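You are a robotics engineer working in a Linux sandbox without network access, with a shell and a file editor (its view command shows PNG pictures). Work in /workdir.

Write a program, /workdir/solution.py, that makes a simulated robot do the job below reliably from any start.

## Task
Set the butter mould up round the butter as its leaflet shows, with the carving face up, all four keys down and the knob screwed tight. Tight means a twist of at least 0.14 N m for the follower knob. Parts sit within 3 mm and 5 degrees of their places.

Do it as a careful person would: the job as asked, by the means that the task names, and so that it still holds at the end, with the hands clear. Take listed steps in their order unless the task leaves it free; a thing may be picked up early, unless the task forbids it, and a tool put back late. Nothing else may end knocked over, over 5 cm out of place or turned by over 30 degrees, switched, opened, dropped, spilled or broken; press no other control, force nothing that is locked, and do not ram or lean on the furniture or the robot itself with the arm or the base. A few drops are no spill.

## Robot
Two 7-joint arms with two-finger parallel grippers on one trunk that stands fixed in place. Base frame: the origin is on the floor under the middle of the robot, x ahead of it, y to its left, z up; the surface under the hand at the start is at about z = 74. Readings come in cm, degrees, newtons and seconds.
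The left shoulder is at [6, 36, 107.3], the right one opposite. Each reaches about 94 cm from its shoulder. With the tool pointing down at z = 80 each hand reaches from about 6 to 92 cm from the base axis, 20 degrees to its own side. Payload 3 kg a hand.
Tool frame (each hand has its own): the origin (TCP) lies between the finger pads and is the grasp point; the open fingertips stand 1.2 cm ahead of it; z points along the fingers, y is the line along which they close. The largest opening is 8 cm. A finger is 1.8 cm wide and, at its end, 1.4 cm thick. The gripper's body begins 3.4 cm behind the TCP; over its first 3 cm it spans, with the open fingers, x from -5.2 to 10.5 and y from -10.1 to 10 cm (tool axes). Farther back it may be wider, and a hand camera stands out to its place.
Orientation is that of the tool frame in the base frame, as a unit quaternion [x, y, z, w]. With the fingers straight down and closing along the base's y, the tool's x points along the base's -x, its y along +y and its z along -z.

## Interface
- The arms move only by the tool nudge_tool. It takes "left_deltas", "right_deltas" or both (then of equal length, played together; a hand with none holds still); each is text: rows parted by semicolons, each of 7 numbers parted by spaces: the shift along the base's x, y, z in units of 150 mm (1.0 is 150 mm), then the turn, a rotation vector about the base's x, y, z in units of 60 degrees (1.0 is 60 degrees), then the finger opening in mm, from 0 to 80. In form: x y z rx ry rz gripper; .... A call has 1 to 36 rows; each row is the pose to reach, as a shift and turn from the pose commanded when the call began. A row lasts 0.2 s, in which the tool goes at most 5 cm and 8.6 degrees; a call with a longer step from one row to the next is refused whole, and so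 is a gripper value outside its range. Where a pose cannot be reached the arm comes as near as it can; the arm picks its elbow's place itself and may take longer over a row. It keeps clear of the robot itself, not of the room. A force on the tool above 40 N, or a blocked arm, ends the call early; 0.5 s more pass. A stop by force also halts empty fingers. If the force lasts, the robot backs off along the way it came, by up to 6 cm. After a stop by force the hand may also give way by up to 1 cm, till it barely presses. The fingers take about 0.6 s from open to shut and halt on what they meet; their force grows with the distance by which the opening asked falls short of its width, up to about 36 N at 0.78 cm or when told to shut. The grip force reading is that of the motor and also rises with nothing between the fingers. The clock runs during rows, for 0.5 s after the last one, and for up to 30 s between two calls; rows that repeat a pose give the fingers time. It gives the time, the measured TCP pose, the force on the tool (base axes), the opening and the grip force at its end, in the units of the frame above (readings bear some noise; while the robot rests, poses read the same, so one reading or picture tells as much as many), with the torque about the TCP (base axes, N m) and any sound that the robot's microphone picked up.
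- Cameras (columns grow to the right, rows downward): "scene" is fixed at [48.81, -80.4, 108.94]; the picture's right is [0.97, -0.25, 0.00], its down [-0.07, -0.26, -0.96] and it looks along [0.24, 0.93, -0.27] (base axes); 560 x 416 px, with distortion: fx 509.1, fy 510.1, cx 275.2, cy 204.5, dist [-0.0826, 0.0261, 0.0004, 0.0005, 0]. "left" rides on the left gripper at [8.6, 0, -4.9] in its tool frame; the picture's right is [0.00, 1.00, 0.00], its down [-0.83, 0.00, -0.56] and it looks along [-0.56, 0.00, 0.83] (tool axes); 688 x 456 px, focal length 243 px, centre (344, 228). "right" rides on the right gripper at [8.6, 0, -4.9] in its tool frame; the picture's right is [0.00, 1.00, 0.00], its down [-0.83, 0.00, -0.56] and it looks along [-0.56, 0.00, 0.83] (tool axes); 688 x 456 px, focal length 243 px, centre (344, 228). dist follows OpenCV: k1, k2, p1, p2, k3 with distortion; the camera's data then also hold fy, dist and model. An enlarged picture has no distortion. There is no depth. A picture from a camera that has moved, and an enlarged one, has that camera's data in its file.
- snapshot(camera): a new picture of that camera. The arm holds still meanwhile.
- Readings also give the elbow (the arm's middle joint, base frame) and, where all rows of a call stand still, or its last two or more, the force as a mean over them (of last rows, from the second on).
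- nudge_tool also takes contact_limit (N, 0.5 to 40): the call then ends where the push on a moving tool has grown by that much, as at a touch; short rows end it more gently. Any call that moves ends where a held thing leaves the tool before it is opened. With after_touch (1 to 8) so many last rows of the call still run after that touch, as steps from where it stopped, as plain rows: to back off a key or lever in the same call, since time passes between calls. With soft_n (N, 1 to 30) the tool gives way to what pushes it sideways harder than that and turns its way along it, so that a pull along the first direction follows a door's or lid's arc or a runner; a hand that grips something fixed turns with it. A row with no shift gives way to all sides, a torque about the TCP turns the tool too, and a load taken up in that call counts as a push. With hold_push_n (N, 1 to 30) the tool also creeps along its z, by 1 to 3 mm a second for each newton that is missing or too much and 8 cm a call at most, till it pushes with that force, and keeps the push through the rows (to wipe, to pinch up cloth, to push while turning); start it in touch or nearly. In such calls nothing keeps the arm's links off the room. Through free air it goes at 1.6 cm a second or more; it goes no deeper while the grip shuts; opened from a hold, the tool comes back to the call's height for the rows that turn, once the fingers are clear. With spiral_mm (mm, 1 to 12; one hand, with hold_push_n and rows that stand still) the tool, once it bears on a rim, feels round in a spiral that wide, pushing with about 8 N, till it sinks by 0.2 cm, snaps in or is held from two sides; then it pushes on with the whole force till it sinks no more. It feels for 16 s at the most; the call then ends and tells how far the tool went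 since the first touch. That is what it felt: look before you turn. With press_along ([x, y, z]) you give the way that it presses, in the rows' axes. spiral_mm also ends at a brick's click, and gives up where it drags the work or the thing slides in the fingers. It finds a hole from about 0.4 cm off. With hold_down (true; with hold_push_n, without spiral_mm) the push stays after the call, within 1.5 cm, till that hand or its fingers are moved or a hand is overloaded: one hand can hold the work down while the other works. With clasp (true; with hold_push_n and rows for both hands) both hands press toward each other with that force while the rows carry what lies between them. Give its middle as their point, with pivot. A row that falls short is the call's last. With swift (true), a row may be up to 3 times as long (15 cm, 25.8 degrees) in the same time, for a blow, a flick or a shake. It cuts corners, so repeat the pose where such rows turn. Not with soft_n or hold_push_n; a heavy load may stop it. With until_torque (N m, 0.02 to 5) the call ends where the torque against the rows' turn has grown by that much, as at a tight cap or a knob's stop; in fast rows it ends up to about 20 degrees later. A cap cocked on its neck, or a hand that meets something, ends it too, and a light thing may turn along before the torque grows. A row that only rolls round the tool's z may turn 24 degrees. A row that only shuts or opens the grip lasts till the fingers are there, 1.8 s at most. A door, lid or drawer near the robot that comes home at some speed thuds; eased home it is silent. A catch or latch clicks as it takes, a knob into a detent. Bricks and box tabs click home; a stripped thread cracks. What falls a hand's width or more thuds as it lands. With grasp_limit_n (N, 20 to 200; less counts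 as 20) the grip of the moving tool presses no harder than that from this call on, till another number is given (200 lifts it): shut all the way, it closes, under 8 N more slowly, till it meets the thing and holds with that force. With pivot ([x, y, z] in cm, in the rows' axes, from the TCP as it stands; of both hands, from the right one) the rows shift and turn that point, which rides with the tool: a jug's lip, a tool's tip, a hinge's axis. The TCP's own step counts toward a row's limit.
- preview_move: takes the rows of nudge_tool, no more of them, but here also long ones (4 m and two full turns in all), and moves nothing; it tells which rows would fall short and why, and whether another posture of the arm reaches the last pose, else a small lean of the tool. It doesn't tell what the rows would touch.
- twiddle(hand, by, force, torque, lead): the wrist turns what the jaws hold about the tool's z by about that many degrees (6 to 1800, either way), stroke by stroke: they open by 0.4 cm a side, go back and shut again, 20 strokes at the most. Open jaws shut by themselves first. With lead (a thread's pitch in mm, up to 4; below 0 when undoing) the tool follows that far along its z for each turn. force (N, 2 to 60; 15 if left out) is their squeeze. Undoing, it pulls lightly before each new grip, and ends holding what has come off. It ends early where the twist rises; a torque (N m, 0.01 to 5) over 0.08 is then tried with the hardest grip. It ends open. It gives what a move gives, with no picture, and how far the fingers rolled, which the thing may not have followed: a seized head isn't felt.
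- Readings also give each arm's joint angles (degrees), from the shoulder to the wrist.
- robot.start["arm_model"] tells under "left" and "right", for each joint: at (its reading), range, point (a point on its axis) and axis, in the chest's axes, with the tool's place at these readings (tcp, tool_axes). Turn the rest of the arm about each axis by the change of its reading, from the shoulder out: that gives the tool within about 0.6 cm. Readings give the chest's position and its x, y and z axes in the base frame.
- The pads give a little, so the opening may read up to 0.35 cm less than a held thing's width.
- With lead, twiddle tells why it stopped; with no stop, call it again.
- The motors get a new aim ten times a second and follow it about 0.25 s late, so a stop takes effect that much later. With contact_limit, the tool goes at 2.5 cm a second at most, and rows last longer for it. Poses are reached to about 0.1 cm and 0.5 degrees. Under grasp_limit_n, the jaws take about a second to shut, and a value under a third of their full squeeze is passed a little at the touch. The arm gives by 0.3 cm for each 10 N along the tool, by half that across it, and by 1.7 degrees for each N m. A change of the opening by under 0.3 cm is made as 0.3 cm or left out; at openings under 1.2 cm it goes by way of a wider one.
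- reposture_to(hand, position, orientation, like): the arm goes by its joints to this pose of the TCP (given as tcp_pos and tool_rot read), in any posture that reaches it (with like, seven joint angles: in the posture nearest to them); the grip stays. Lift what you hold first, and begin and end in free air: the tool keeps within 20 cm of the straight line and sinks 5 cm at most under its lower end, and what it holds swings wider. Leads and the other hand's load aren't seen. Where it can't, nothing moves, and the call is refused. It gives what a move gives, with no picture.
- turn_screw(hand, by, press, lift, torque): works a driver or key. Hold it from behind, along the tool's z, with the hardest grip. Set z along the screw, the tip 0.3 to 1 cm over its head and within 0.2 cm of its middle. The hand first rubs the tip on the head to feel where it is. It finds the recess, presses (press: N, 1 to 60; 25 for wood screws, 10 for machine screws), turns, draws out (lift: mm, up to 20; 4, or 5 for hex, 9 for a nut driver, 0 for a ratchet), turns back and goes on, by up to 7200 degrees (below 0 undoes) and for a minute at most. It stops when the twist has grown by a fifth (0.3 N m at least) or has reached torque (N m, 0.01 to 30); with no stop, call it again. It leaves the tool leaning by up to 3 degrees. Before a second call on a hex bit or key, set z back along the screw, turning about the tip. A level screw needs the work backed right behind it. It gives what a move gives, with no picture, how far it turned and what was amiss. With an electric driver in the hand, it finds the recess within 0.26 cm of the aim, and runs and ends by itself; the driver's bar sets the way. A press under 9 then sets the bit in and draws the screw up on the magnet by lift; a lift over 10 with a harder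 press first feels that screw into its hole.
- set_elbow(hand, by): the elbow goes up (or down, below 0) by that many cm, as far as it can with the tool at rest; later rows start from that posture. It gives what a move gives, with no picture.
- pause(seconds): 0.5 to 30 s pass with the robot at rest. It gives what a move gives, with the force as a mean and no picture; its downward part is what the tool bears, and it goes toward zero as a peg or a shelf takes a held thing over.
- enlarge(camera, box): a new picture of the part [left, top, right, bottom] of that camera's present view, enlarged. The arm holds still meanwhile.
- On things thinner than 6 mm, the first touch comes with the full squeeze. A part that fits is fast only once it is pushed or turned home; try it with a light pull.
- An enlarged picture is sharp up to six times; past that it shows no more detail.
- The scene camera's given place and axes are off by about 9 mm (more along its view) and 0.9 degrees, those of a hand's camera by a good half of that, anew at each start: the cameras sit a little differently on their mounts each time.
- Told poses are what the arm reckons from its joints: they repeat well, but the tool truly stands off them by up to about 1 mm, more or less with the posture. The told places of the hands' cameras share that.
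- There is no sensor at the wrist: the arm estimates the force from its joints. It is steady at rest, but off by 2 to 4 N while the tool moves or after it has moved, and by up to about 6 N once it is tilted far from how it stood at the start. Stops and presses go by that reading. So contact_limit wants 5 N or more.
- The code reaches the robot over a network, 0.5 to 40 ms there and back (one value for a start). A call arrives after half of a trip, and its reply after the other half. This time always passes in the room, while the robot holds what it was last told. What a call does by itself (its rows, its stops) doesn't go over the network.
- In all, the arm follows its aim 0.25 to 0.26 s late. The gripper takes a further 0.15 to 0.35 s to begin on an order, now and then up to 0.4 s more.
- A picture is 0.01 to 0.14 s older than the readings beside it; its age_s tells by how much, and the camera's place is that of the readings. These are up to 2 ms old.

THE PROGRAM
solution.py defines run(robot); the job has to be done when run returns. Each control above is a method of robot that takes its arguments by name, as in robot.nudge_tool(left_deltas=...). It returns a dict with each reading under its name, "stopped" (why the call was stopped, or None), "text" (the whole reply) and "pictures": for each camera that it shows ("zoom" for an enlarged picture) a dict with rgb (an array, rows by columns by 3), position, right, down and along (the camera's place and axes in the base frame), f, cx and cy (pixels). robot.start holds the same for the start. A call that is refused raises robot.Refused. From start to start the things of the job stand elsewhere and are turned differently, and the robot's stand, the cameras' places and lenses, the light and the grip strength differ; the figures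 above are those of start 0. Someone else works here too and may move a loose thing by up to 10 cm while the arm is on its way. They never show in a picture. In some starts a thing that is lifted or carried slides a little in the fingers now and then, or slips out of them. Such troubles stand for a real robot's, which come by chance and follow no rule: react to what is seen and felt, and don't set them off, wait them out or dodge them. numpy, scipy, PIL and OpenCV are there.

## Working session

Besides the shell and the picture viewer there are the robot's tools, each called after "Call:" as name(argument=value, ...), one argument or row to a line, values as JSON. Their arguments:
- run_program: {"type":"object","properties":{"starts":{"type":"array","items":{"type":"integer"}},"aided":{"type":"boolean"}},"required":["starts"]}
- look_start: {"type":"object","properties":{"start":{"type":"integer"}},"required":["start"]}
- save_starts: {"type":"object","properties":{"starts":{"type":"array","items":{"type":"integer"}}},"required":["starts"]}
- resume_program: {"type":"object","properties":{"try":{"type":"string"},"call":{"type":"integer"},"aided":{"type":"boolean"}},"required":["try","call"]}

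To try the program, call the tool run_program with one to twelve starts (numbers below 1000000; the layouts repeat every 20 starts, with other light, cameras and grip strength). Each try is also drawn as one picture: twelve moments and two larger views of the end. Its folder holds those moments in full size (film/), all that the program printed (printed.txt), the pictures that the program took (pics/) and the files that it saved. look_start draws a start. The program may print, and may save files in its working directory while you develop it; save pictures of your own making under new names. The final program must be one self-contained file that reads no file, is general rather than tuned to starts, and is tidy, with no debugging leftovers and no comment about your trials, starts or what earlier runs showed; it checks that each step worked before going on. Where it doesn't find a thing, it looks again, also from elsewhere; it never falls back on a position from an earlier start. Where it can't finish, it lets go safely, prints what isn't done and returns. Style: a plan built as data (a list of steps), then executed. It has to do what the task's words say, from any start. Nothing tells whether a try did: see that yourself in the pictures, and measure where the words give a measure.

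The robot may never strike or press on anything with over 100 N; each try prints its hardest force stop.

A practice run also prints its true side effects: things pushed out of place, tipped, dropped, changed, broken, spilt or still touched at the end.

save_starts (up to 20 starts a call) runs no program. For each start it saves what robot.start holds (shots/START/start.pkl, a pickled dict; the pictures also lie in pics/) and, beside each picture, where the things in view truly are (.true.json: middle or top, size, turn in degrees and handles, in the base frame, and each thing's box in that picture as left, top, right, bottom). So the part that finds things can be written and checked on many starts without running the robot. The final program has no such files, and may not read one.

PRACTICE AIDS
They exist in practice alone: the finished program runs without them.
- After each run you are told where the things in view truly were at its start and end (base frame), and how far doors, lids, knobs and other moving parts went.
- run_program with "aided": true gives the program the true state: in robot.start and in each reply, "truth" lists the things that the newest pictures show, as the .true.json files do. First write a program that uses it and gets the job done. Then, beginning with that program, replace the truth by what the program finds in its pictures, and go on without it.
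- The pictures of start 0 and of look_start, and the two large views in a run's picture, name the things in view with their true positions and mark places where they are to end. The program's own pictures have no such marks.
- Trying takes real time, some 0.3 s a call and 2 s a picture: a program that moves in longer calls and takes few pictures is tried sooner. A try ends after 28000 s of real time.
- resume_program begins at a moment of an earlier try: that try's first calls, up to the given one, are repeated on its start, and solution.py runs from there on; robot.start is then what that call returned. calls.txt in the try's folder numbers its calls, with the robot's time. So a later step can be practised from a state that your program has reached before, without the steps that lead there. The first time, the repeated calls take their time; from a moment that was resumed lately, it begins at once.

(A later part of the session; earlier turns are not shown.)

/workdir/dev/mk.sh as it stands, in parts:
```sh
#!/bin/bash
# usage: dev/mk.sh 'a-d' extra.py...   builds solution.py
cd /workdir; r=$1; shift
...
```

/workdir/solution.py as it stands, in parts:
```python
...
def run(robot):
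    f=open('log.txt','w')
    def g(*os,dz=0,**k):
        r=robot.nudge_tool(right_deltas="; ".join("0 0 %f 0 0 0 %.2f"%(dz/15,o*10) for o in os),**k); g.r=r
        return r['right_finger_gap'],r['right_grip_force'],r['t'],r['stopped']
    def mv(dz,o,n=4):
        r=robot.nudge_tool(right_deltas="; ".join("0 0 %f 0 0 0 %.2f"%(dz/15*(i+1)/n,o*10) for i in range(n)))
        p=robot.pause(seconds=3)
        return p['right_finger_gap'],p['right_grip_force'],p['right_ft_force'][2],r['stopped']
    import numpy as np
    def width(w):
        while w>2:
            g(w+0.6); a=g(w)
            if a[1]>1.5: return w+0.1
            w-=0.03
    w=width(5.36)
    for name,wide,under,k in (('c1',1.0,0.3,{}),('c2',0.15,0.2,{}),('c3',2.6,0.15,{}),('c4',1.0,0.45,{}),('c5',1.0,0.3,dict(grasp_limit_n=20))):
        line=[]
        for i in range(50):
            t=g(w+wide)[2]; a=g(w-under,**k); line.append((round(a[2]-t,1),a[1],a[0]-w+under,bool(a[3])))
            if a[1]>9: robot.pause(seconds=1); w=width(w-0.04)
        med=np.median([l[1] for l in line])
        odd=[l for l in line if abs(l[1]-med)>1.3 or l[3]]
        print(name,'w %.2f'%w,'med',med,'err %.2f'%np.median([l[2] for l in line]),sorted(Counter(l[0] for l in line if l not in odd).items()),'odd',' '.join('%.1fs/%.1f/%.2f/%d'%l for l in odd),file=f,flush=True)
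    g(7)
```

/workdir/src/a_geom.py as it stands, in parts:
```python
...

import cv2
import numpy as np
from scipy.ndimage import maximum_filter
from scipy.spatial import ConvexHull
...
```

Call:
resume_program(
  try="019_start42",
  call=117,
)

```text
start 42: the program ran to its end; ended at 1430 s after 938 calls; force stops 0; side effects: bm butter broken; picture: runs/031_start42/film.png
truly, at the start (base frame, cm): mould sole middle [74.1, -0.3, 75.4], turned -100.0 degrees; mould end middle [66.6, 37.2, 78.5], turned -92.0 degrees; mould side middle [78.3, 27.8, 78.0], turned -92.0 degrees; mould end middle [66.4, 31.2, 78.5], turned -92.0 degrees; mould side middle [83.8, 27.6, 78.0], turned -92.0 degrees; mould key middle [71.7, 24.5, 77.2], turned -92.0 degrees; mould key middle [71.5, 18.5, 77.2], turned -92.0 degrees; mould key middle [66.7, 24.7, 77.2], turned -92.0 degrees; mould key middle [66.5, 18.7, 77.2], turned -92.0 degrees; carved print plate middle [69.1, -35.7, 75.8], turned -27.0 degrees; butter block middle [87.9, -25.2, 76.8], turned 91.0 degrees; mould follower middle [52.5, -29.9, 76.4], turned -11.0 degrees; follower knob middle [59.7, 19.0, 77.6], turned -74.0 degrees; mould parts board middle [71.4, -27.5, 74.6], turned -89.0 degrees
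truly, at the end (base frame, cm): mould sole middle [63.9, -0.4, 75.4], turned -100.0 degrees; mould end middle [65.3, 7.4, 79.5], turned 80.0 degrees; mould side middle [78.3, 27.8, 78.0], turned -92.0 degrees; mould end middle [62.5, -8.1, 79.5], turned 80.0 degrees; mould side middle [83.8, 27.6, 78.0], turned -92.0 degrees; mould key middle [71.7, 24.5, 77.2], turned -92.0 degrees; mould key middle [71.5, 18.5, 77.2], turned -92.0 degrees; mould key middle [66.7, 24.7, 77.2], turned -92.0 degrees; mould key middle [66.5, 18.7, 77.2], turned -92.0 degrees; carved print plate middle [63.9, -0.4, 77.1], turned -100.0 degrees; butter block middle [79.2, -25.6, 77.4], turned 92.0 degrees; mould follower middle [52.2, -29.9, 76.4], turned -10.0 degrees; follower knob middle [60.0, 19.1, 77.6], turned -12.0 degrees; mould parts board middle [71.4, -27.5, 74.6], turned -89.0 degrees; mould leaflet middle [101.4, -6.1, 87.3], turned -91.0 degrees; striped shirt middle [72.2, 54.6, 77.0], its own corners (two of the hem, then the upper outer ends) [[73.3, 51.4, 74.9], [74.0, 54.0, 74.1], [80.8, 60.4, 74.1], [62.2, 51.9, 74.2]], the middle of its top edge [70.5, 58.9, 74.2], 21% lying open
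```

```bash
cd /workdir && cut -c1-900 runs/031_start42/log.txt
```

```text
c1 w 4.80 med 5.5 err 0.12 [(0.9, 1), (1.1, 3), (1.6, 3), (1.7, 2), (1.8, 9), (1.9, 5), (2.0, 4), (2.1, 2), (2.2, 1)] odd 1.1s/3.1/0.05/0 1.0s/2.6/0.10/0 1.8s/0.3/0.05/0 0.9s/2.1/0.01/0 1.4s/3.0/-0.05/0 1.4s/3.6/-0.05/0 1.4s/3.1/-0.05/0 1.0s/3.8/-0.05/0 1.4s/3.0/-0.05/0 1.4s/2.8/-0.05/0 1.4s/3.3/-0.05/0 1.0s/15.4/-0.29/0 1.3s/17.2/-0.20/1 1.7s/18.6/-0.13/1 1.8s/18.7/-0.13/1 1.4s/18.1/-0.14/1 1.8s/4.1/0.16/0 1.0s/8.1/0.07/0 1.2s/7.6/0.07/0 1.0s/7.9/0.07/0
c2 w 4.86 med 3.45 err 0.01 [(1.0, 1), (1.2, 11), (1.3, 18), (1.4, 1)] odd 1.3s/2.9/0.07/1 1.4s/18.4/-0.08/1 1.2s/17.3/-0.21/1 1.1s/16.7/-0.21/1 0.9s/7.5/0.03/0 1.4s/17.6/-0.18/1 1.3s/16.7/-0.21/1 1.3s/16.7/-0.21/1 1.4s/17.0/-0.21/1 1.1s/16.9/-0.21/1 1.2s/16.0/-0.24/1 1.4s/3.2/0.01/1 1.4s/16.9/-0.21/1 1.2s/16.1/-0.21/1 1.4s/17.4/-0.21/1 1.3s/16.9/-0.21/1 1.3s/16.8/-0.21/1 1.3s/16.5/-0.21/1 1.4s/17.2/-0.21/1
c3 w 4.86 med 3.5 err 0.02 [(0.9, 1), (1.1, 3), (1.2, 2), (1.3, 8), (1.4, 1)] odd 1.4s/16.0/-0.26/0 1.5s/3.0/-0.01/1 1.4s/3.3/-0.01/1 1.3s/16.4/-0.23/1 1.1s/19.8/-0.04/0 1.2s/1.9/0.05/0 1.3s/15.4/-0.26/1 1.1s/0.8/0.07/0 1.1s/1.6/0.03/0 1.4s/15.9/-0.26/0 1.1s/15.8/-0.24/0 1.2s/15.8/-0.26/0 1.2s/2.0/0.05/0 1.2s/15.7/-0.26/0 1.2s/1.6/0.05/0 1.2s/15.5/-0.26/1 1.3s/16.7/-0.23/1 1.1s/1.3/0.07/0 1.5s/1.4/0.03/0 1.3s/15.3/-0.26/0 1.1s/1.7/0.05/0 1.3s/1.6/0.03/0 1.3s/15.8/-0.26/1 1.1s/1.7/0.03/0 0.9s/16.8/-0.20/0 1.1s/1.9/0.05/0 1.4s/15.8/-0.26/1 1.1s/1.3/0.05/0 1.3s/15.9/-0.26/0 1.1s/8.6/0.04/0 1.4s/18.5/-0.17/1 1.6s/17.1/-0.20/1 1.4s/16.6/-0.20/1 0.9s/1.9/0.05/0 1.3s/16.1/-0.26/0
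c4 w 4.83 med 7.5 err 0.19 [(1.6, 3), (1.7, 3), (1.8, 14), (1.9, 15), (2.0, 8), (2.2, 1), (2.3, 1)] odd 2.0s/5.6/0.20/0 1.3s/9.3/0.13/0 1.0s/9.2/0.10/0 2.0s/5.5/0.20/0 1.0s/10.0/0.11/0
c5 w 4.71 med 5.5 err 0.07 [(0.9, 3), (1.0, 1), (1.1, 1), (1.6, 1), (1.7, 2), (1.8, 4), (1.9, 4), (2.0, 1)] odd 1.8s/18.7/-0.11/1 1.0s/7.9/0.01/0 1.0s/2.9/0.10/0 1.4s/3.9/0.06/0 1.0s/3.0/0.10/0 1.8s/3.9/0.06/0 1.4s/3.3/0.10/0 1.0s/7.9/0.01/0 1.4s/3.9/0.06/0 1.2s/3.3/0.10/0 1.9s/3.4/0.08/1 1.5s/17.6/-0.16/1 1.7s/2.2/0.04/1 1.6s/18.9/-0.13/1 1.9s/18.7/-0.11/1 1.5s/22.1/0.01/1 1.4s/17.8/-0.14/1 2.1s/3.9/0.11/0 1.2s/7.9/0.02/0 1.1s/7.8/0.02/0 1.8s/2.9/0.06/1 1.6s/18.9/-0.11/1 1.9s/0.6/0.00/1 1.8s/3.1/0.10/1 1.9s/0.2/0.99/1 1.8s/3.4/0.10/1 1.8s/19.0/-0.12/1 1.8s/19.5/-0.12/1 0.9s/8.0/0.02/0 1.6s/19.2/-0.15/1 1.3s/18.8/-0.12/1 1.5s/18.4/-0.12/1 0.9s/7.7/0.08/0
```

```bash
cd /workdir && python3 - <<'E'
s=open('solution.py').read()
a=s.index("    import numpy"); 
s=s[:a]+'''    for o in (4.9,):
        for i in range(50):
            t=g(7.8)[2]; p=robot.pause(seconds=4); a=g(o)
            print('%.1f/%.2f/%.1f'%(a[2]-p['t'],a[0],a[1]),end=' ',file=f,flush=True)
            if a[1]>13 or a[1]<1: break
        print(mv(1.5,o),mv(-1.5,o),file=f)
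    g(7)
'''
open('solution.py','w').write(s)
E
```

```text
(no output)
```

Call:
resume_program(
  try="019_start41",
  call=121,
)

```text
start 41: the program ran to its end; ended at 291 s after 23 calls; force stops 0; side effects: bm butter broken; picture: runs/032_start41/film.png
truly, at the start (base frame, cm): mould sole middle [65.7, -5.8, 75.4], turned 96.0 degrees; mould end middle [64.9, 32.1, 78.5], turned -87.0 degrees; mould side middle [77.3, 23.6, 78.0], turned -87.0 degrees; mould end middle [65.2, 26.1, 78.5], turned -87.0 degrees; mould side middle [82.8, 23.9, 78.0], turned -87.0 degrees; mould key middle [71.0, 19.8, 77.2], turned -87.0 degrees; mould key middle [71.2, 13.8, 77.2], turned -87.0 degrees; mould key middle [66.0, 19.6, 77.2], turned -87.0 degrees; mould key middle [66.2, 13.6, 77.2], turned -87.0 degrees; carved print plate middle [71.0, -31.0, 75.8], turned -90.0 degrees; butter block middle [88.3, -29.5, 76.7], turned -90.0 degrees; mould follower middle [56.7, -34.7, 76.8], turned 110.0 degrees; follower knob middle [51.4, 16.8, 75.8], turned 152.0 degrees; mould parts board middle [71.0, -31.0, 74.6], turned -90.0 degrees; mould rack middle [70.8, 23.3, 74.9], turned -87.0 degrees; striped shirt middle [72.2, 49.6, 77.0], its own corners (two of the hem, then the upper outer ends) [[73.3, 46.4, 74.9], [74.0, 49.0, 74.1], [80.8, 55.4, 74.1], [62.2, 46.9, 74.2]], the middle of its top edge [70.5, 53.9, 74.2], 21% lying open
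truly, at the end (base frame, cm): mould sole middle [60.3, -5.4, 75.4], turned 97.0 degrees; mould end middle [59.4, 2.5, 79.5], turned 97.0 degrees; mould side middle [77.3, 23.6, 78.0], turned -87.0 degrees; mould end middle [61.3, -13.2, 79.5], turned -83.0 degrees; mould side middle [82.8, 23.9, 78.0], turned -87.0 degrees; mould key middle [71.0, 19.8, 77.2], turned -87.0 degrees; mould key middle [71.2, 13.8, 77.2], turned -87.0 degrees; mould key middle [66.0, 19.6, 77.2], turned -87.0 degrees; mould key middle [66.2, 13.6, 77.2], turned -87.0 degrees; carved print plate middle [60.3, -5.4, 77.1], turned -83.0 degrees; butter block middle [80.0, -29.6, 77.4], turned -90.0 degrees; mould follower middle [56.7, -34.7, 76.8], turned 110.0 degrees; follower knob middle [51.4, 16.8, 75.8], turned 152.0 degrees; mould parts board middle [71.0, -31.0, 74.6], turned -90.0 degrees; mould leaflet middle [104.3, -10.1, 87.3], turned -89.0 degrees; striped shirt middle [72.2, 49.6, 77.0], its own corners (two of the hem, then the upper outer ends) [[73.3, 46.4, 74.9], [74.0, 49.0, 74.1], [80.8, 55.4, 74.1], [62.2, 46.9, 74.2]], the middle of its top edge [70.5, 53.9, 74.2], 21% lying open
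```

```bash
cd /workdir && cut -c1-900 runs/032_start41/log.txt
```

```text
1.1/5.08/8.6 1.7/5.04/10.0 1.4/5.04/10.8 1.5/4.90/12.6 1.3/5.00/7.4 1.4/4.93/0.1 (4.93, 0.1, -0.2, None) (4.93, 0.0, 1.6, None)
```

```bash
cd /workdir && python3 - <<'E'
s=open('solution.py').read()
a=s.index("    for o in (4.9"); 
s=s[:a]+'''    def roll(d,o):
        r=robot.nudge_tool(right_deltas="; ".join("0 0 0 0 %f 0 %.2f"%(d/60*u,o*10) for u in (0.33,0.67,1)))
        return r['right_finger_gap'],r['right_grip_force'],r['t'],r['stopped']
    for i in range(45):
        g(7.5); roll(9,7.5); a=g(5.5); b=g(5.1); c=roll(-9,5.1)
        print('%.1f>%.1f>%.1f%s'%(a[1],b[1],c[1],'*' if c[3] else ''),end=' ',file=f,flush=True)
        if max(a[1],b[1],c[1])>12 or c[1]<1: print(a,b,c,file=f); break
    print(mv(1.5,5.1),mv(-1.5,5.1),file=f)
    g(7)
'''
open('solution.py','w').write(s)
E
```

```text
(no output)
```

Call:
resume_program(
  try="019_start41",
  call=121,
)

```text
start 41: the program ran to its end; ended at 255 s after 10 calls; force stops 0; side effects: bm butter broken; picture: runs/033_start41/film.png
truly, at the start (base frame, cm): mould sole middle [65.7, -5.8, 75.4], turned 96.0 degrees; mould end middle [64.9, 32.1, 78.5], turned -87.0 degrees; mould side middle [77.3, 23.6, 78.0], turned -87.0 degrees; mould end middle [65.2, 26.1, 78.5], turned -87.0 degrees; mould side middle [82.8, 23.9, 78.0], turned -87.0 degrees; mould key middle [71.0, 19.8, 77.2], turned -87.0 degrees; mould key middle [71.2, 13.8, 77.2], turned -87.0 degrees; mould key middle [66.0, 19.6, 77.2], turned -87.0 degrees; mould key middle [66.2, 13.6, 77.2], turned -87.0 degrees; carved print plate middle [71.0, -31.0, 75.8], turned -90.0 degrees; butter block middle [88.3, -29.5, 76.7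], turned -90.0 degrees; mould follower middle [56.7, -34.7, 76.8], turned 110.0 degrees; follower knob middle [51.4, 16.8, 75.8], turned 152.0 degrees; mould parts board middle [71.0, -31.0, 74.6], turned -90.0 degrees; mould rack middle [70.8, 23.3, 74.9], turned -87.0 degrees; striped shirt middle [72.2, 49.6, 77.0], its own corners (two of the hem, then the upper outer ends) [[73.3, 46.4, 74.9], [74.0, 49.0, 74.1], [80.8, 55.4, 74.1], [62.2, 46.9, 74.2]], the middle of its top edge [70.5, 53.9, 74.2], 21% lying open
truly, at the end (base frame, cm): mould sole middle [60.3, -5.4, 75.4], turned 97.0 degrees; mould end middle [59.4, 2.5, 79.5], turned 97.0 degrees; mould side middle [77.3, 23.6, 78.0], turned -87.0 degrees; mould end middle [61.3, -13.2, 79.5], turned -83.0 degrees; mould side middle [82.8, 23.9, 78.0], turned -87.0 degrees; mould key middle [71.0, 19.8, 77.2], turned -87.0 degrees; mould key middle [71.2, 13.8, 77.2], turned -87.0 degrees; mould key middle [66.0, 19.6, 77.2], turned -87.0 degrees; mould key middle [66.2, 13.6, 77.2], turned -87.0 degrees; carved print plate middle [60.3, -5.4, 77.1], turned -83.0 degrees; butter block middle [80.1, -29.6, 77.4], turned -90.0 degrees; mould follower middle [56.7, -34.7, 76.8], turned 110.0 degrees; follower knob middle [51.4, 16.8, 75.8], turned 152.0 degrees; mould parts board middle [71.0, -31.0, 74.6], turned -90.0 degrees; mould leaflet middle [104.3, -10.1, 87.3], turned -89.0 degrees; striped shirt middle [72.2, 49.6, 77.0], its own corners (two of the hem, then the upper outer ends) [[73.3, 46.4, 74.9], [74.0, 49.0, 74.1], [80.8, 55.4, 74.1], [62.2, 46.9, 74.2]], the middle of its top edge [70.5, 53.9, 74.2], 21% lying open
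```

```bash
cd /workdir && cut -c1-900 runs/033_start41/log.txt
```

```text
4.3>0.5>0.0 (5.56, 4.3, 241.7, None) (5.11, 0.5, 243.3, 'stopped in row 1 (right hand): the held thing left the tool; the commanded pose is now the measured one') (5.11, 0.0, 244.5, None)
(5.11, 0.0, 0.4, None) (5.11, 0.0, 1.7, None)
```

```bash
cd /workdir && python3 - <<'E'
s=open('solution.py').read()
a=s.index("    def roll("); 
s=s[:a]+'''    def tr():
        t=[x for x in robot.snapshot(camera='right')['truth'] if 'butter block' in x['name']]
        print({k:v for k,v in t[0].items() if k not in('box','name')},file=f)
    print(g(4.83),file=f)
    for i in range(3):
        p=robot.pause(seconds=20); print(p['right_finger_gap'],p['right_grip_force'],file=f)
    tr(); g(7); robot.pause(seconds=10); tr()
    import cv2
    cv2.imwrite('after.png',robot.snapshot(camera='right')['pictures']['right']['rgb'][...,::-1])
'''
s=s.replace("    def tr():","    import cv2\n    cv2.imwrite('before.png',robot.snapshot(camera='right')['pictures']['right']['rgb'][...,::-1])\n    def tr():")
open('solution.py','w').write(s)
E
```

```text
(no output)
```

Call:
resume_program(
  try="019_start41",
  call=121,
  aided=true,
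)

```text
start 41: the program ran to its end; ended at 313 s after 10 calls; force stops 0; side effects: bm butter broken; picture: runs/034_start41/film.png
truly, at the start (base frame, cm): mould sole middle [65.7, -5.8, 75.4], turned 96.0 degrees; mould end middle [64.9, 32.1, 78.5], turned -87.0 degrees; mould side middle [77.3, 23.6, 78.0], turned -87.0 degrees; mould end middle [65.2, 26.1, 78.5], turned -87.0 degrees; mould side middle [82.8, 23.9, 78.0], turned -87.0 degrees; mould key middle [71.0, 19.8, 77.2], turned -87.0 degrees; mould key middle [71.2, 13.8, 77.2], turned -87.0 degrees; mould key middle [66.0, 19.6, 77.2], turned -87.0 degrees; mould key middle [66.2, 13.6, 77.2], turned -87.0 degrees; carved print plate middle [71.0, -31.0, 75.8], turned -90.0 degrees; butter block middle [88.3, -29.5, 76.7], turned -90.0 degrees; mould follower middle [56.7, -34.7, 76.8], turned 110.0 degrees; follower knob middle [51.4, 16.8, 75.8], turned 152.0 degrees; mould parts board middle [71.0, -31.0, 74.6], turned -90.0 degrees; mould rack middle [70.8, 23.3, 74.9], turned -87.0 degrees; striped shirt middle [72.2, 49.6, 77.0], its own corners (two of the hem, then the upper outer ends) [[73.3, 46.4, 74.9], [74.0, 49.0, 74.1], [80.8, 55.4, 74.1], [62.2, 46.9, 74.2]], the middle of its top edge [70.5, 53.9, 74.2], 21% lying open
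truly, at the end (base frame, cm): mould sole middle [60.3, -5.4, 75.4], turned 97.0 degrees; mould end middle [59.4, 2.5, 79.5], turned 97.0 degrees; mould side middle [77.3, 23.6, 78.0], turned -87.0 degrees; mould end middle [61.3, -13.2, 79.5], turned -83.0 degrees; mould side middle [82.8, 23.9, 78.0], turned -87.0 degrees; mould key middle [71.0, 19.8, 77.2], turned -87.0 degrees; mould key middle [71.2, 13.8, 77.2], turned -87.0 degrees; mould key middle [66.0, 19.6, 77.2], turned -87.0 degrees; mould key middle [66.2, 13.6, 77.2], turned -87.0 degrees; carved print plate middle [60.3, -5.4, 77.1], turned -83.0 degrees; butter block middle [80.1, -29.6, 77.4], turned -90.0 degrees; mould follower middle [56.7, -34.7, 76.8], turned 110.0 degrees; follower knob middle [51.4, 16.8, 75.8], turned 152.0 degrees; mould parts board middle [71.0, -31.0, 74.6], turned -90.0 degrees; mould leaflet middle [104.3, -10.1, 87.3], turned -89.0 degrees; striped shirt middle [72.2, 49.6, 77.0], its own corners (two of the hem, then the upper outer ends) [[73.3, 46.4, 74.9], [74.0, 49.0, 74.1], [80.8, 55.4, 74.1], [62.2, 46.9, 74.2]], the middle of its top edge [70.5, 53.9, 74.2], 21% lying open
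```

```bash
cd /workdir && cut -c1-500 runs/034_start41/log.txt; python3 - <<'E'
import cv2,numpy as np
for n in('before','after'):
    im=cv2.imread('/workdir/runs/034_start41/%s.png'%n).astype(float)
    y=np.log(im[...,1]+4)-np.log(im[...,0]+4)
    print(n,[ (lambda r:(r>0.5*r[330:360].mean()).sum())(y[row-3:row+3].mean(0)[100:600].clip(0).tolist() and y[row-3:row+3].mean(0)*(np.arange(688)>150)*(np.arange(688)<540)) for row in (20,60,100,140)])
E
```

```text
(4.3, 17.8, 240.0, 'stopped in row 1 (right hand): the held thing left the tool; the commanded pose is now the measured one')
4.79 0.0
4.79 0.1
4.79 0.0
{'centre': [80.1, -29.6, 77.4], 'size': [13.0, 5.4, 4.2], 'yaw': -90.0, 'tilt': 0, 'foot_top_z': [75.3, 79.5]}
{'centre': [80.1, -29.6, 77.4], 'size': [13.0, 5.4, 4.2], 'yaw': -90.0, 'tilt': 0, 'foot_top_z': [75.3, 79.5]}
before [np.int64(316), np.int64(307), np.int64(299), np.int64(285)]
after [np.int64(317), np.int64(308), np.int64(300), np.int64(279)]
```

```bash
cd /workdir && python3 - <<'E'
s=open('solution.py').read()
a=s.index("    import cv2"); 
s=s[:a]+'''    import time
    for i in range(40):
        t=g(8.0,grasp_limit_n=20)[2]
        r=robot.nudge_tool(left_deltas="0 0 %f 0 0 0 80"%(0.15*(-1)**i),right_deltas="0 0 0 0 0 0 51.2")
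        time.sleep(3); p=robot.pause(seconds=1.5)
        print('%.1f:%.2f/%.1f>%.2f/%.1f'%(r['t']-t,r['right_finger_gap'],r['right_grip_force'],p['right_finger_gap'],p['right_grip_force']),end=' ',file=f,flush=True)
        if not 1<p['right_grip_force']<12: break
    g(7)
'''
open('solution.py','w').write(s)
E
```

```text
(no output)
```

Call:
resume_program(
  try="019_start41",
  call=121,
)

```text
start 41: the program ran to its end; ended at 379 s after 58 calls; force stops 0; side effects: bm butter broken; picture: runs/035_start41/film.png
truly, at the start (base frame, cm): mould sole middle [65.7, -5.8, 75.4], turned 96.0 degrees; mould end middle [64.9, 32.1, 78.5], turned -87.0 degrees; mould side middle [77.3, 23.6, 78.0], turned -87.0 degrees; mould end middle [65.2, 26.1, 78.5], turned -87.0 degrees; mould side middle [82.8, 23.9, 78.0], turned -87.0 degrees; mould key middle [71.0, 19.8, 77.2], turned -87.0 degrees; mould key middle [71.2, 13.8, 77.2], turned -87.0 degrees; mould key middle [66.0, 19.6, 77.2], turned -87.0 degrees; mould key middle [66.2, 13.6, 77.2], turned -87.0 degrees; carved print plate middle [71.0, -31.0, 75.8], turned -90.0 degrees; butter block middle [88.3, -29.5, 76.7], turned -90.0 degrees; mould follower middle [56.7, -34.7, 76.8], turned 110.0 degrees; follower knob middle [51.4, 16.8, 75.8], turned 152.0 degrees; mould parts board middle [71.0, -31.0, 74.6], turned -90.0 degrees; mould rack middle [70.8, 23.3, 74.9], turned -87.0 degrees; striped shirt middle [72.2, 49.6, 77.0], its own corners (two of the hem, then the upper outer ends) [[73.3, 46.4, 74.9], [74.0, 49.0, 74.1], [80.8, 55.4, 74.1], [62.2, 46.9, 74.2]], the middle of its top edge [70.5, 53.9, 74.2], 21% lying open
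truly, at the end (base frame, cm): mould sole middle [60.3, -5.4, 75.4], turned 97.0 degrees; mould end middle [59.4, 2.5, 79.5], turned 97.0 degrees; mould side middle [77.3, 23.6, 78.0], turned -87.0 degrees; mould end middle [61.3, -13.2, 79.5], turned -83.0 degrees; mould side middle [82.8, 23.9, 78.0], turned -87.0 degrees; mould key middle [71.0, 19.8, 77.2], turned -87.0 degrees; mould key middle [71.2, 13.8, 77.2], turned -87.0 degrees; mould key middle [66.0, 19.6, 77.2], turned -87.0 degrees; mould key middle [66.2, 13.6, 77.2], turned -87.0 degrees; carved print plate middle [60.3, -5.4, 77.1], turned -83.0 degrees; butter block middle [80.0, -29.6, 77.4], turned -90.0 degrees; mould follower middle [56.7, -34.7, 76.8], turned 110.0 degrees; follower knob middle [51.4, 16.8, 75.8], turned 152.0 degrees; mould parts board middle [71.0, -31.0, 74.6], turned -90.0 degrees; mould leaflet middle [104.3, -10.1, 87.3], turned -89.0 degrees; striped shirt middle [72.2, 49.6, 77.0], its own corners (two of the hem, then the upper outer ends) [[73.3, 46.4, 74.9], [74.0, 49.0, 74.1], [80.8, 55.4, 74.1], [62.2, 46.9, 74.2]], the middle of its top edge [70.5, 53.9, 74.2], 21% lying open
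```

```bash
cd /workdir && cut -c1-1200 runs/035_start41/log.txt
```

```text
1.3:5.95/0.0>5.14/5.4 1.2:5.98/0.1>5.18/3.8 1.3:5.49/0.1>5.18/4.2 1.2:5.63/0.1>5.18/3.8 1.3:5.49/0.0>5.18/4.1 1.2:5.49/0.0>5.18/3.9 1.3:5.98/0.0>5.18/4.3 1.2:5.63/0.1>5.18/4.1 1.3:5.49/0.0>5.18/3.7 1.2:5.84/0.0>5.18/3.9 1.3:5.98/0.0>5.18/4.3 1.2:5.49/0.1>5.21/3.9 1.3:6.02/0.0>5.21/3.6 1.2:5.49/0.0>5.18/3.8 1.3:5.98/0.0>5.18/4.1 1.2:5.63/0.1>5.18/3.6 1.3:5.49/0.0>5.21/3.6 1.2:5.49/0.0>5.21/3.5 1.3:5.53/0.1>5.08/0.1 
```

```bash
cd /workdir; ls; wc -l src/*.py; cat dev/mk.sh; cat dev/hooks.py
```

```text
__pycache__
dev
leaflets.pkl
mont.py
pics
runs
shots
solution.py
src
start0
tab.py
truths.pkl
v
  218 src/a_geom.py
  150 src/b_parts.py
  327 src/c_vision.py
  203 src/d_arm.py
  213 src/e_grasp.py
  190 src/f_bench.py
  379 src/g_job.py
   37 src/h_run.py
 1717 total
#!/bin/bash
# usage: dev/mk.sh 'a-d' extra.py...   builds solution.py
cd /workdir; r=$1; shift
cat src/[$r]_*.py "$@" > solution.py
python3 -m py_compile solution.py && wc -l solution.py

# ======== dev hooks
import pickle, time, functools, traceback, copy
np.set_printoptions(precision=2,suppress=True,linewidth=200)
KIND={'mould sole':'sole','mould end':'end','mould side':'side','mould key':'key','carved print plate':'plate','butter block':'butter','mould follower':'follower','follower knob':'knob','mould rack':'rack','mould parts board':'board','mould leaflet':'leaflet'}
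_f=open('log.txt','w'); _p=open('log.pkl','wb'); G={'job':None,'n':0,'depth':0,'calls':0,'truth':None,'view':None}
def log(*a): print(' '*G['depth'],*a,file=_f,flush=True)
def fmt(a):
    if isinstance(a,Thing): return '%s@%s/%.0f/t%.0f'%(a.kind,a.centre,yaw_of(a.T),tilt_of(a.T))
    if isinstance(a,Hand): return a.name
    if isinstance(a,Grasp): return 'G(p%s z%s y%s w%.1f r%d o%s)'%(a.T[:3,3],a.T[:3,2],a.T[:3,1],a.width,a.roll,a.opening)
    if isinstance(a,View): return 'v%d'%a.n
    if isinstance(a,(float,np.floating)): return '%.2f'%a
    if isinstance(a,np.ndarray): return str(a[:3,3] if a.shape==(4,4) else a)
    if isinstance(a,(list,tuple)): return '['+','.join(map(fmt,a[:3]))+']'
    if isinstance(a,(str,int,bool,np.bool_)) or a is None: return str(a)
    return '.'
def trace(cls,name,pre=False,post=None):
    f=getattr(cls,name)
    @functools.wraps(f)
    def g(self,*a,**k):
        if pre: log('>',name,*map(fmt,a),'call',G['calls'],'t',G['job'].hands[0].readings['t']); G['depth']+=1
        t0=time.process_time()
        try: r=f(self,*a,**k)
        except Trouble as e:
            if not getattr(e,'seen',0): log('!!',name,e); e.seen=1
            raise
        finally: G['depth']-=pre
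        dt=time.process_time()-t0
        if post: log(name,post(self,a,r),'(%.0fs)'%dt if dt>3 else '')
        return r
    setattr(cls,name,g)
def vs_truth(t):
    c=[np.array(x['centre']) for x in (G['truth'] or []) if KIND.get(x['name'])==t.kind]
    return 'true%+s'%(min(c,key=lambda q:size(q-t.centre))-t.centre) if c else ''
_fit=fit
def fit(views,priors,others=(),*a,**k):
    before={t:t.T for t in priors}; r=_fit(views,priors,others,*a,**k); G['support']=r; G['step']={t:step_between(before[t],t.T) for t in priors}; return r
def sup(): return ' '.join('%s %.0f/%.0f'%(t.kind[:3],*s) for t,s in G['support'].items() if s[1]>0)
def flush_view():
    if G['view']:
        d=G['view']; d['after']=[(t.kind,t.T) for t in G['job'].things]; pickle.dump(d,_p); _p.flush(); G['view']=None
_view=Hand.view
def view(self,other,points=None):
    flush_view(); aim=self.aim; v=_view(self,other,points); G['aimerr']=step_between(aim,self.aim); v.n=G['n']; G['n']+=1
    G['view']=dict(tag=v.n,hand=self.name,told=v.told,f=v.f,middle=v.middle,rgb=cv2.imencode('.png',v.rgb)[1],tool=self.tool,gap=self.gap,otool=other.tool,ogap=other.gap,mount=self.mount.error.copy(),before=[(t.kind,t.T) for t in G['job'].things],truth=G['truth'],held=self.held and G['job'].things.index(self.held))
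    return v
Hand.view=view
_take=Hand.take_in
def take_in(self,reply):
    if not reply: return _take(self,reply)
    flush_view(); r=_take(self,reply); n=self.name
    extra=[l.replace('the force on the tool changed by as much as was asked','touch').split('; the commanded')[0][:200] for l in r['text'].split('\n') if not l.startswith(('left_','right_','t:','chest','left joints','right joints'))]
    if extra or G.get('verbose'): log('   *',n,self.tool[:3,3],'F',r[n+'_ft_force'],'gap',self.gap,r[n+'_grip_force'],extra)
    return r
Hand.take_in=take_in
class Spy:
    def __init__(s,r): s.r=r; s.start=r.start; s.Refused=r.Refused
    def __getattr__(s,name):
        def call(**k):
            G['calls']+=1; r=getattr(s.r,name)(**k)
            if r.get('truth'): G['truth']=r['truth']
            return r
        return call
_init=Job.__init__
def init(self,robot): G['job']=self; _init(self,robot)
Job.__init__=init
for n in("fit_part","survey","bring_sole_near","relocate","draw_nearer","pass_on","put_down","screw_down","recover","inspect","stand_clear"):
    if hasattr(Job,n): trace(Job,n,True)
trace(Job,'best_in',post=lambda s,a,r:'%s %.2f %s'%(a[1],r[0],fmt(r[1])))
trace(Job,'calibrate',post=lambda s,a,r:'%s %s %s'%(a[0].name,a[0].mount.error,sup()))
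trace(Job,'confirm',post=lambda s,a,r:'%s %s %s step%s %s %s'%(fmt(a[0]),r,fmt(a[1]),list(G['step'].values())[0],sup(),vs_truth(a[1])))
trace(Job,'measure_hold',post=lambda s,a,r:'%s tcp%s lean%s %s %s'%(fmt(a[1]),inv(a[0].hold)[:3,3],inv(a[0].hold)[:3,2],sup(),vs_truth(a[0].held)))
trace(Job,'measure',post=lambda s,a,r:'off%s F%s ae%s'%(step_between(a[1].place,inv(a[1].base.T)@a[0].held.T),a[0].force,G['aimerr'][:3]))
trace(Job,'choose_pick',post=lambda s,a,r:'%s %s J%s'%(fmt(a[0]),fmt(r),r[0] and np.array(r[0].posture(r[1].tool(a[0].T)))))
trace(Job,'examine',post=lambda s,a,r:'%s %s %s %s'%(fmt(r),fmt(a[0]),sup(),vs_truth(a[0])))
trace(Job,'free_slide',post=lambda s,a,r:fmt(r))
trace(Job,'misfit',post=lambda s,a,r:'%s %.2f %s %s %s'%(fmt(a[0]),r,list(G['step'].values())[0],sup(),vs_truth(a[1])))
trace(Hand,'grip',post=lambda s,a,r:'%s %.2f gap %.2f N %.1f'%(s.name,s.opening,s.gap,s.readings[s.name+'_grip_force']))
_run=run
def run(robot):
    try: _run(Spy(robot))
    except Exception as e:
        log(traceback.format_exc()); print('EXC',repr(e)[:200])
    flush_view(); log('end, calls',G['calls'],'cpu %.0f'%time.process_time())
```

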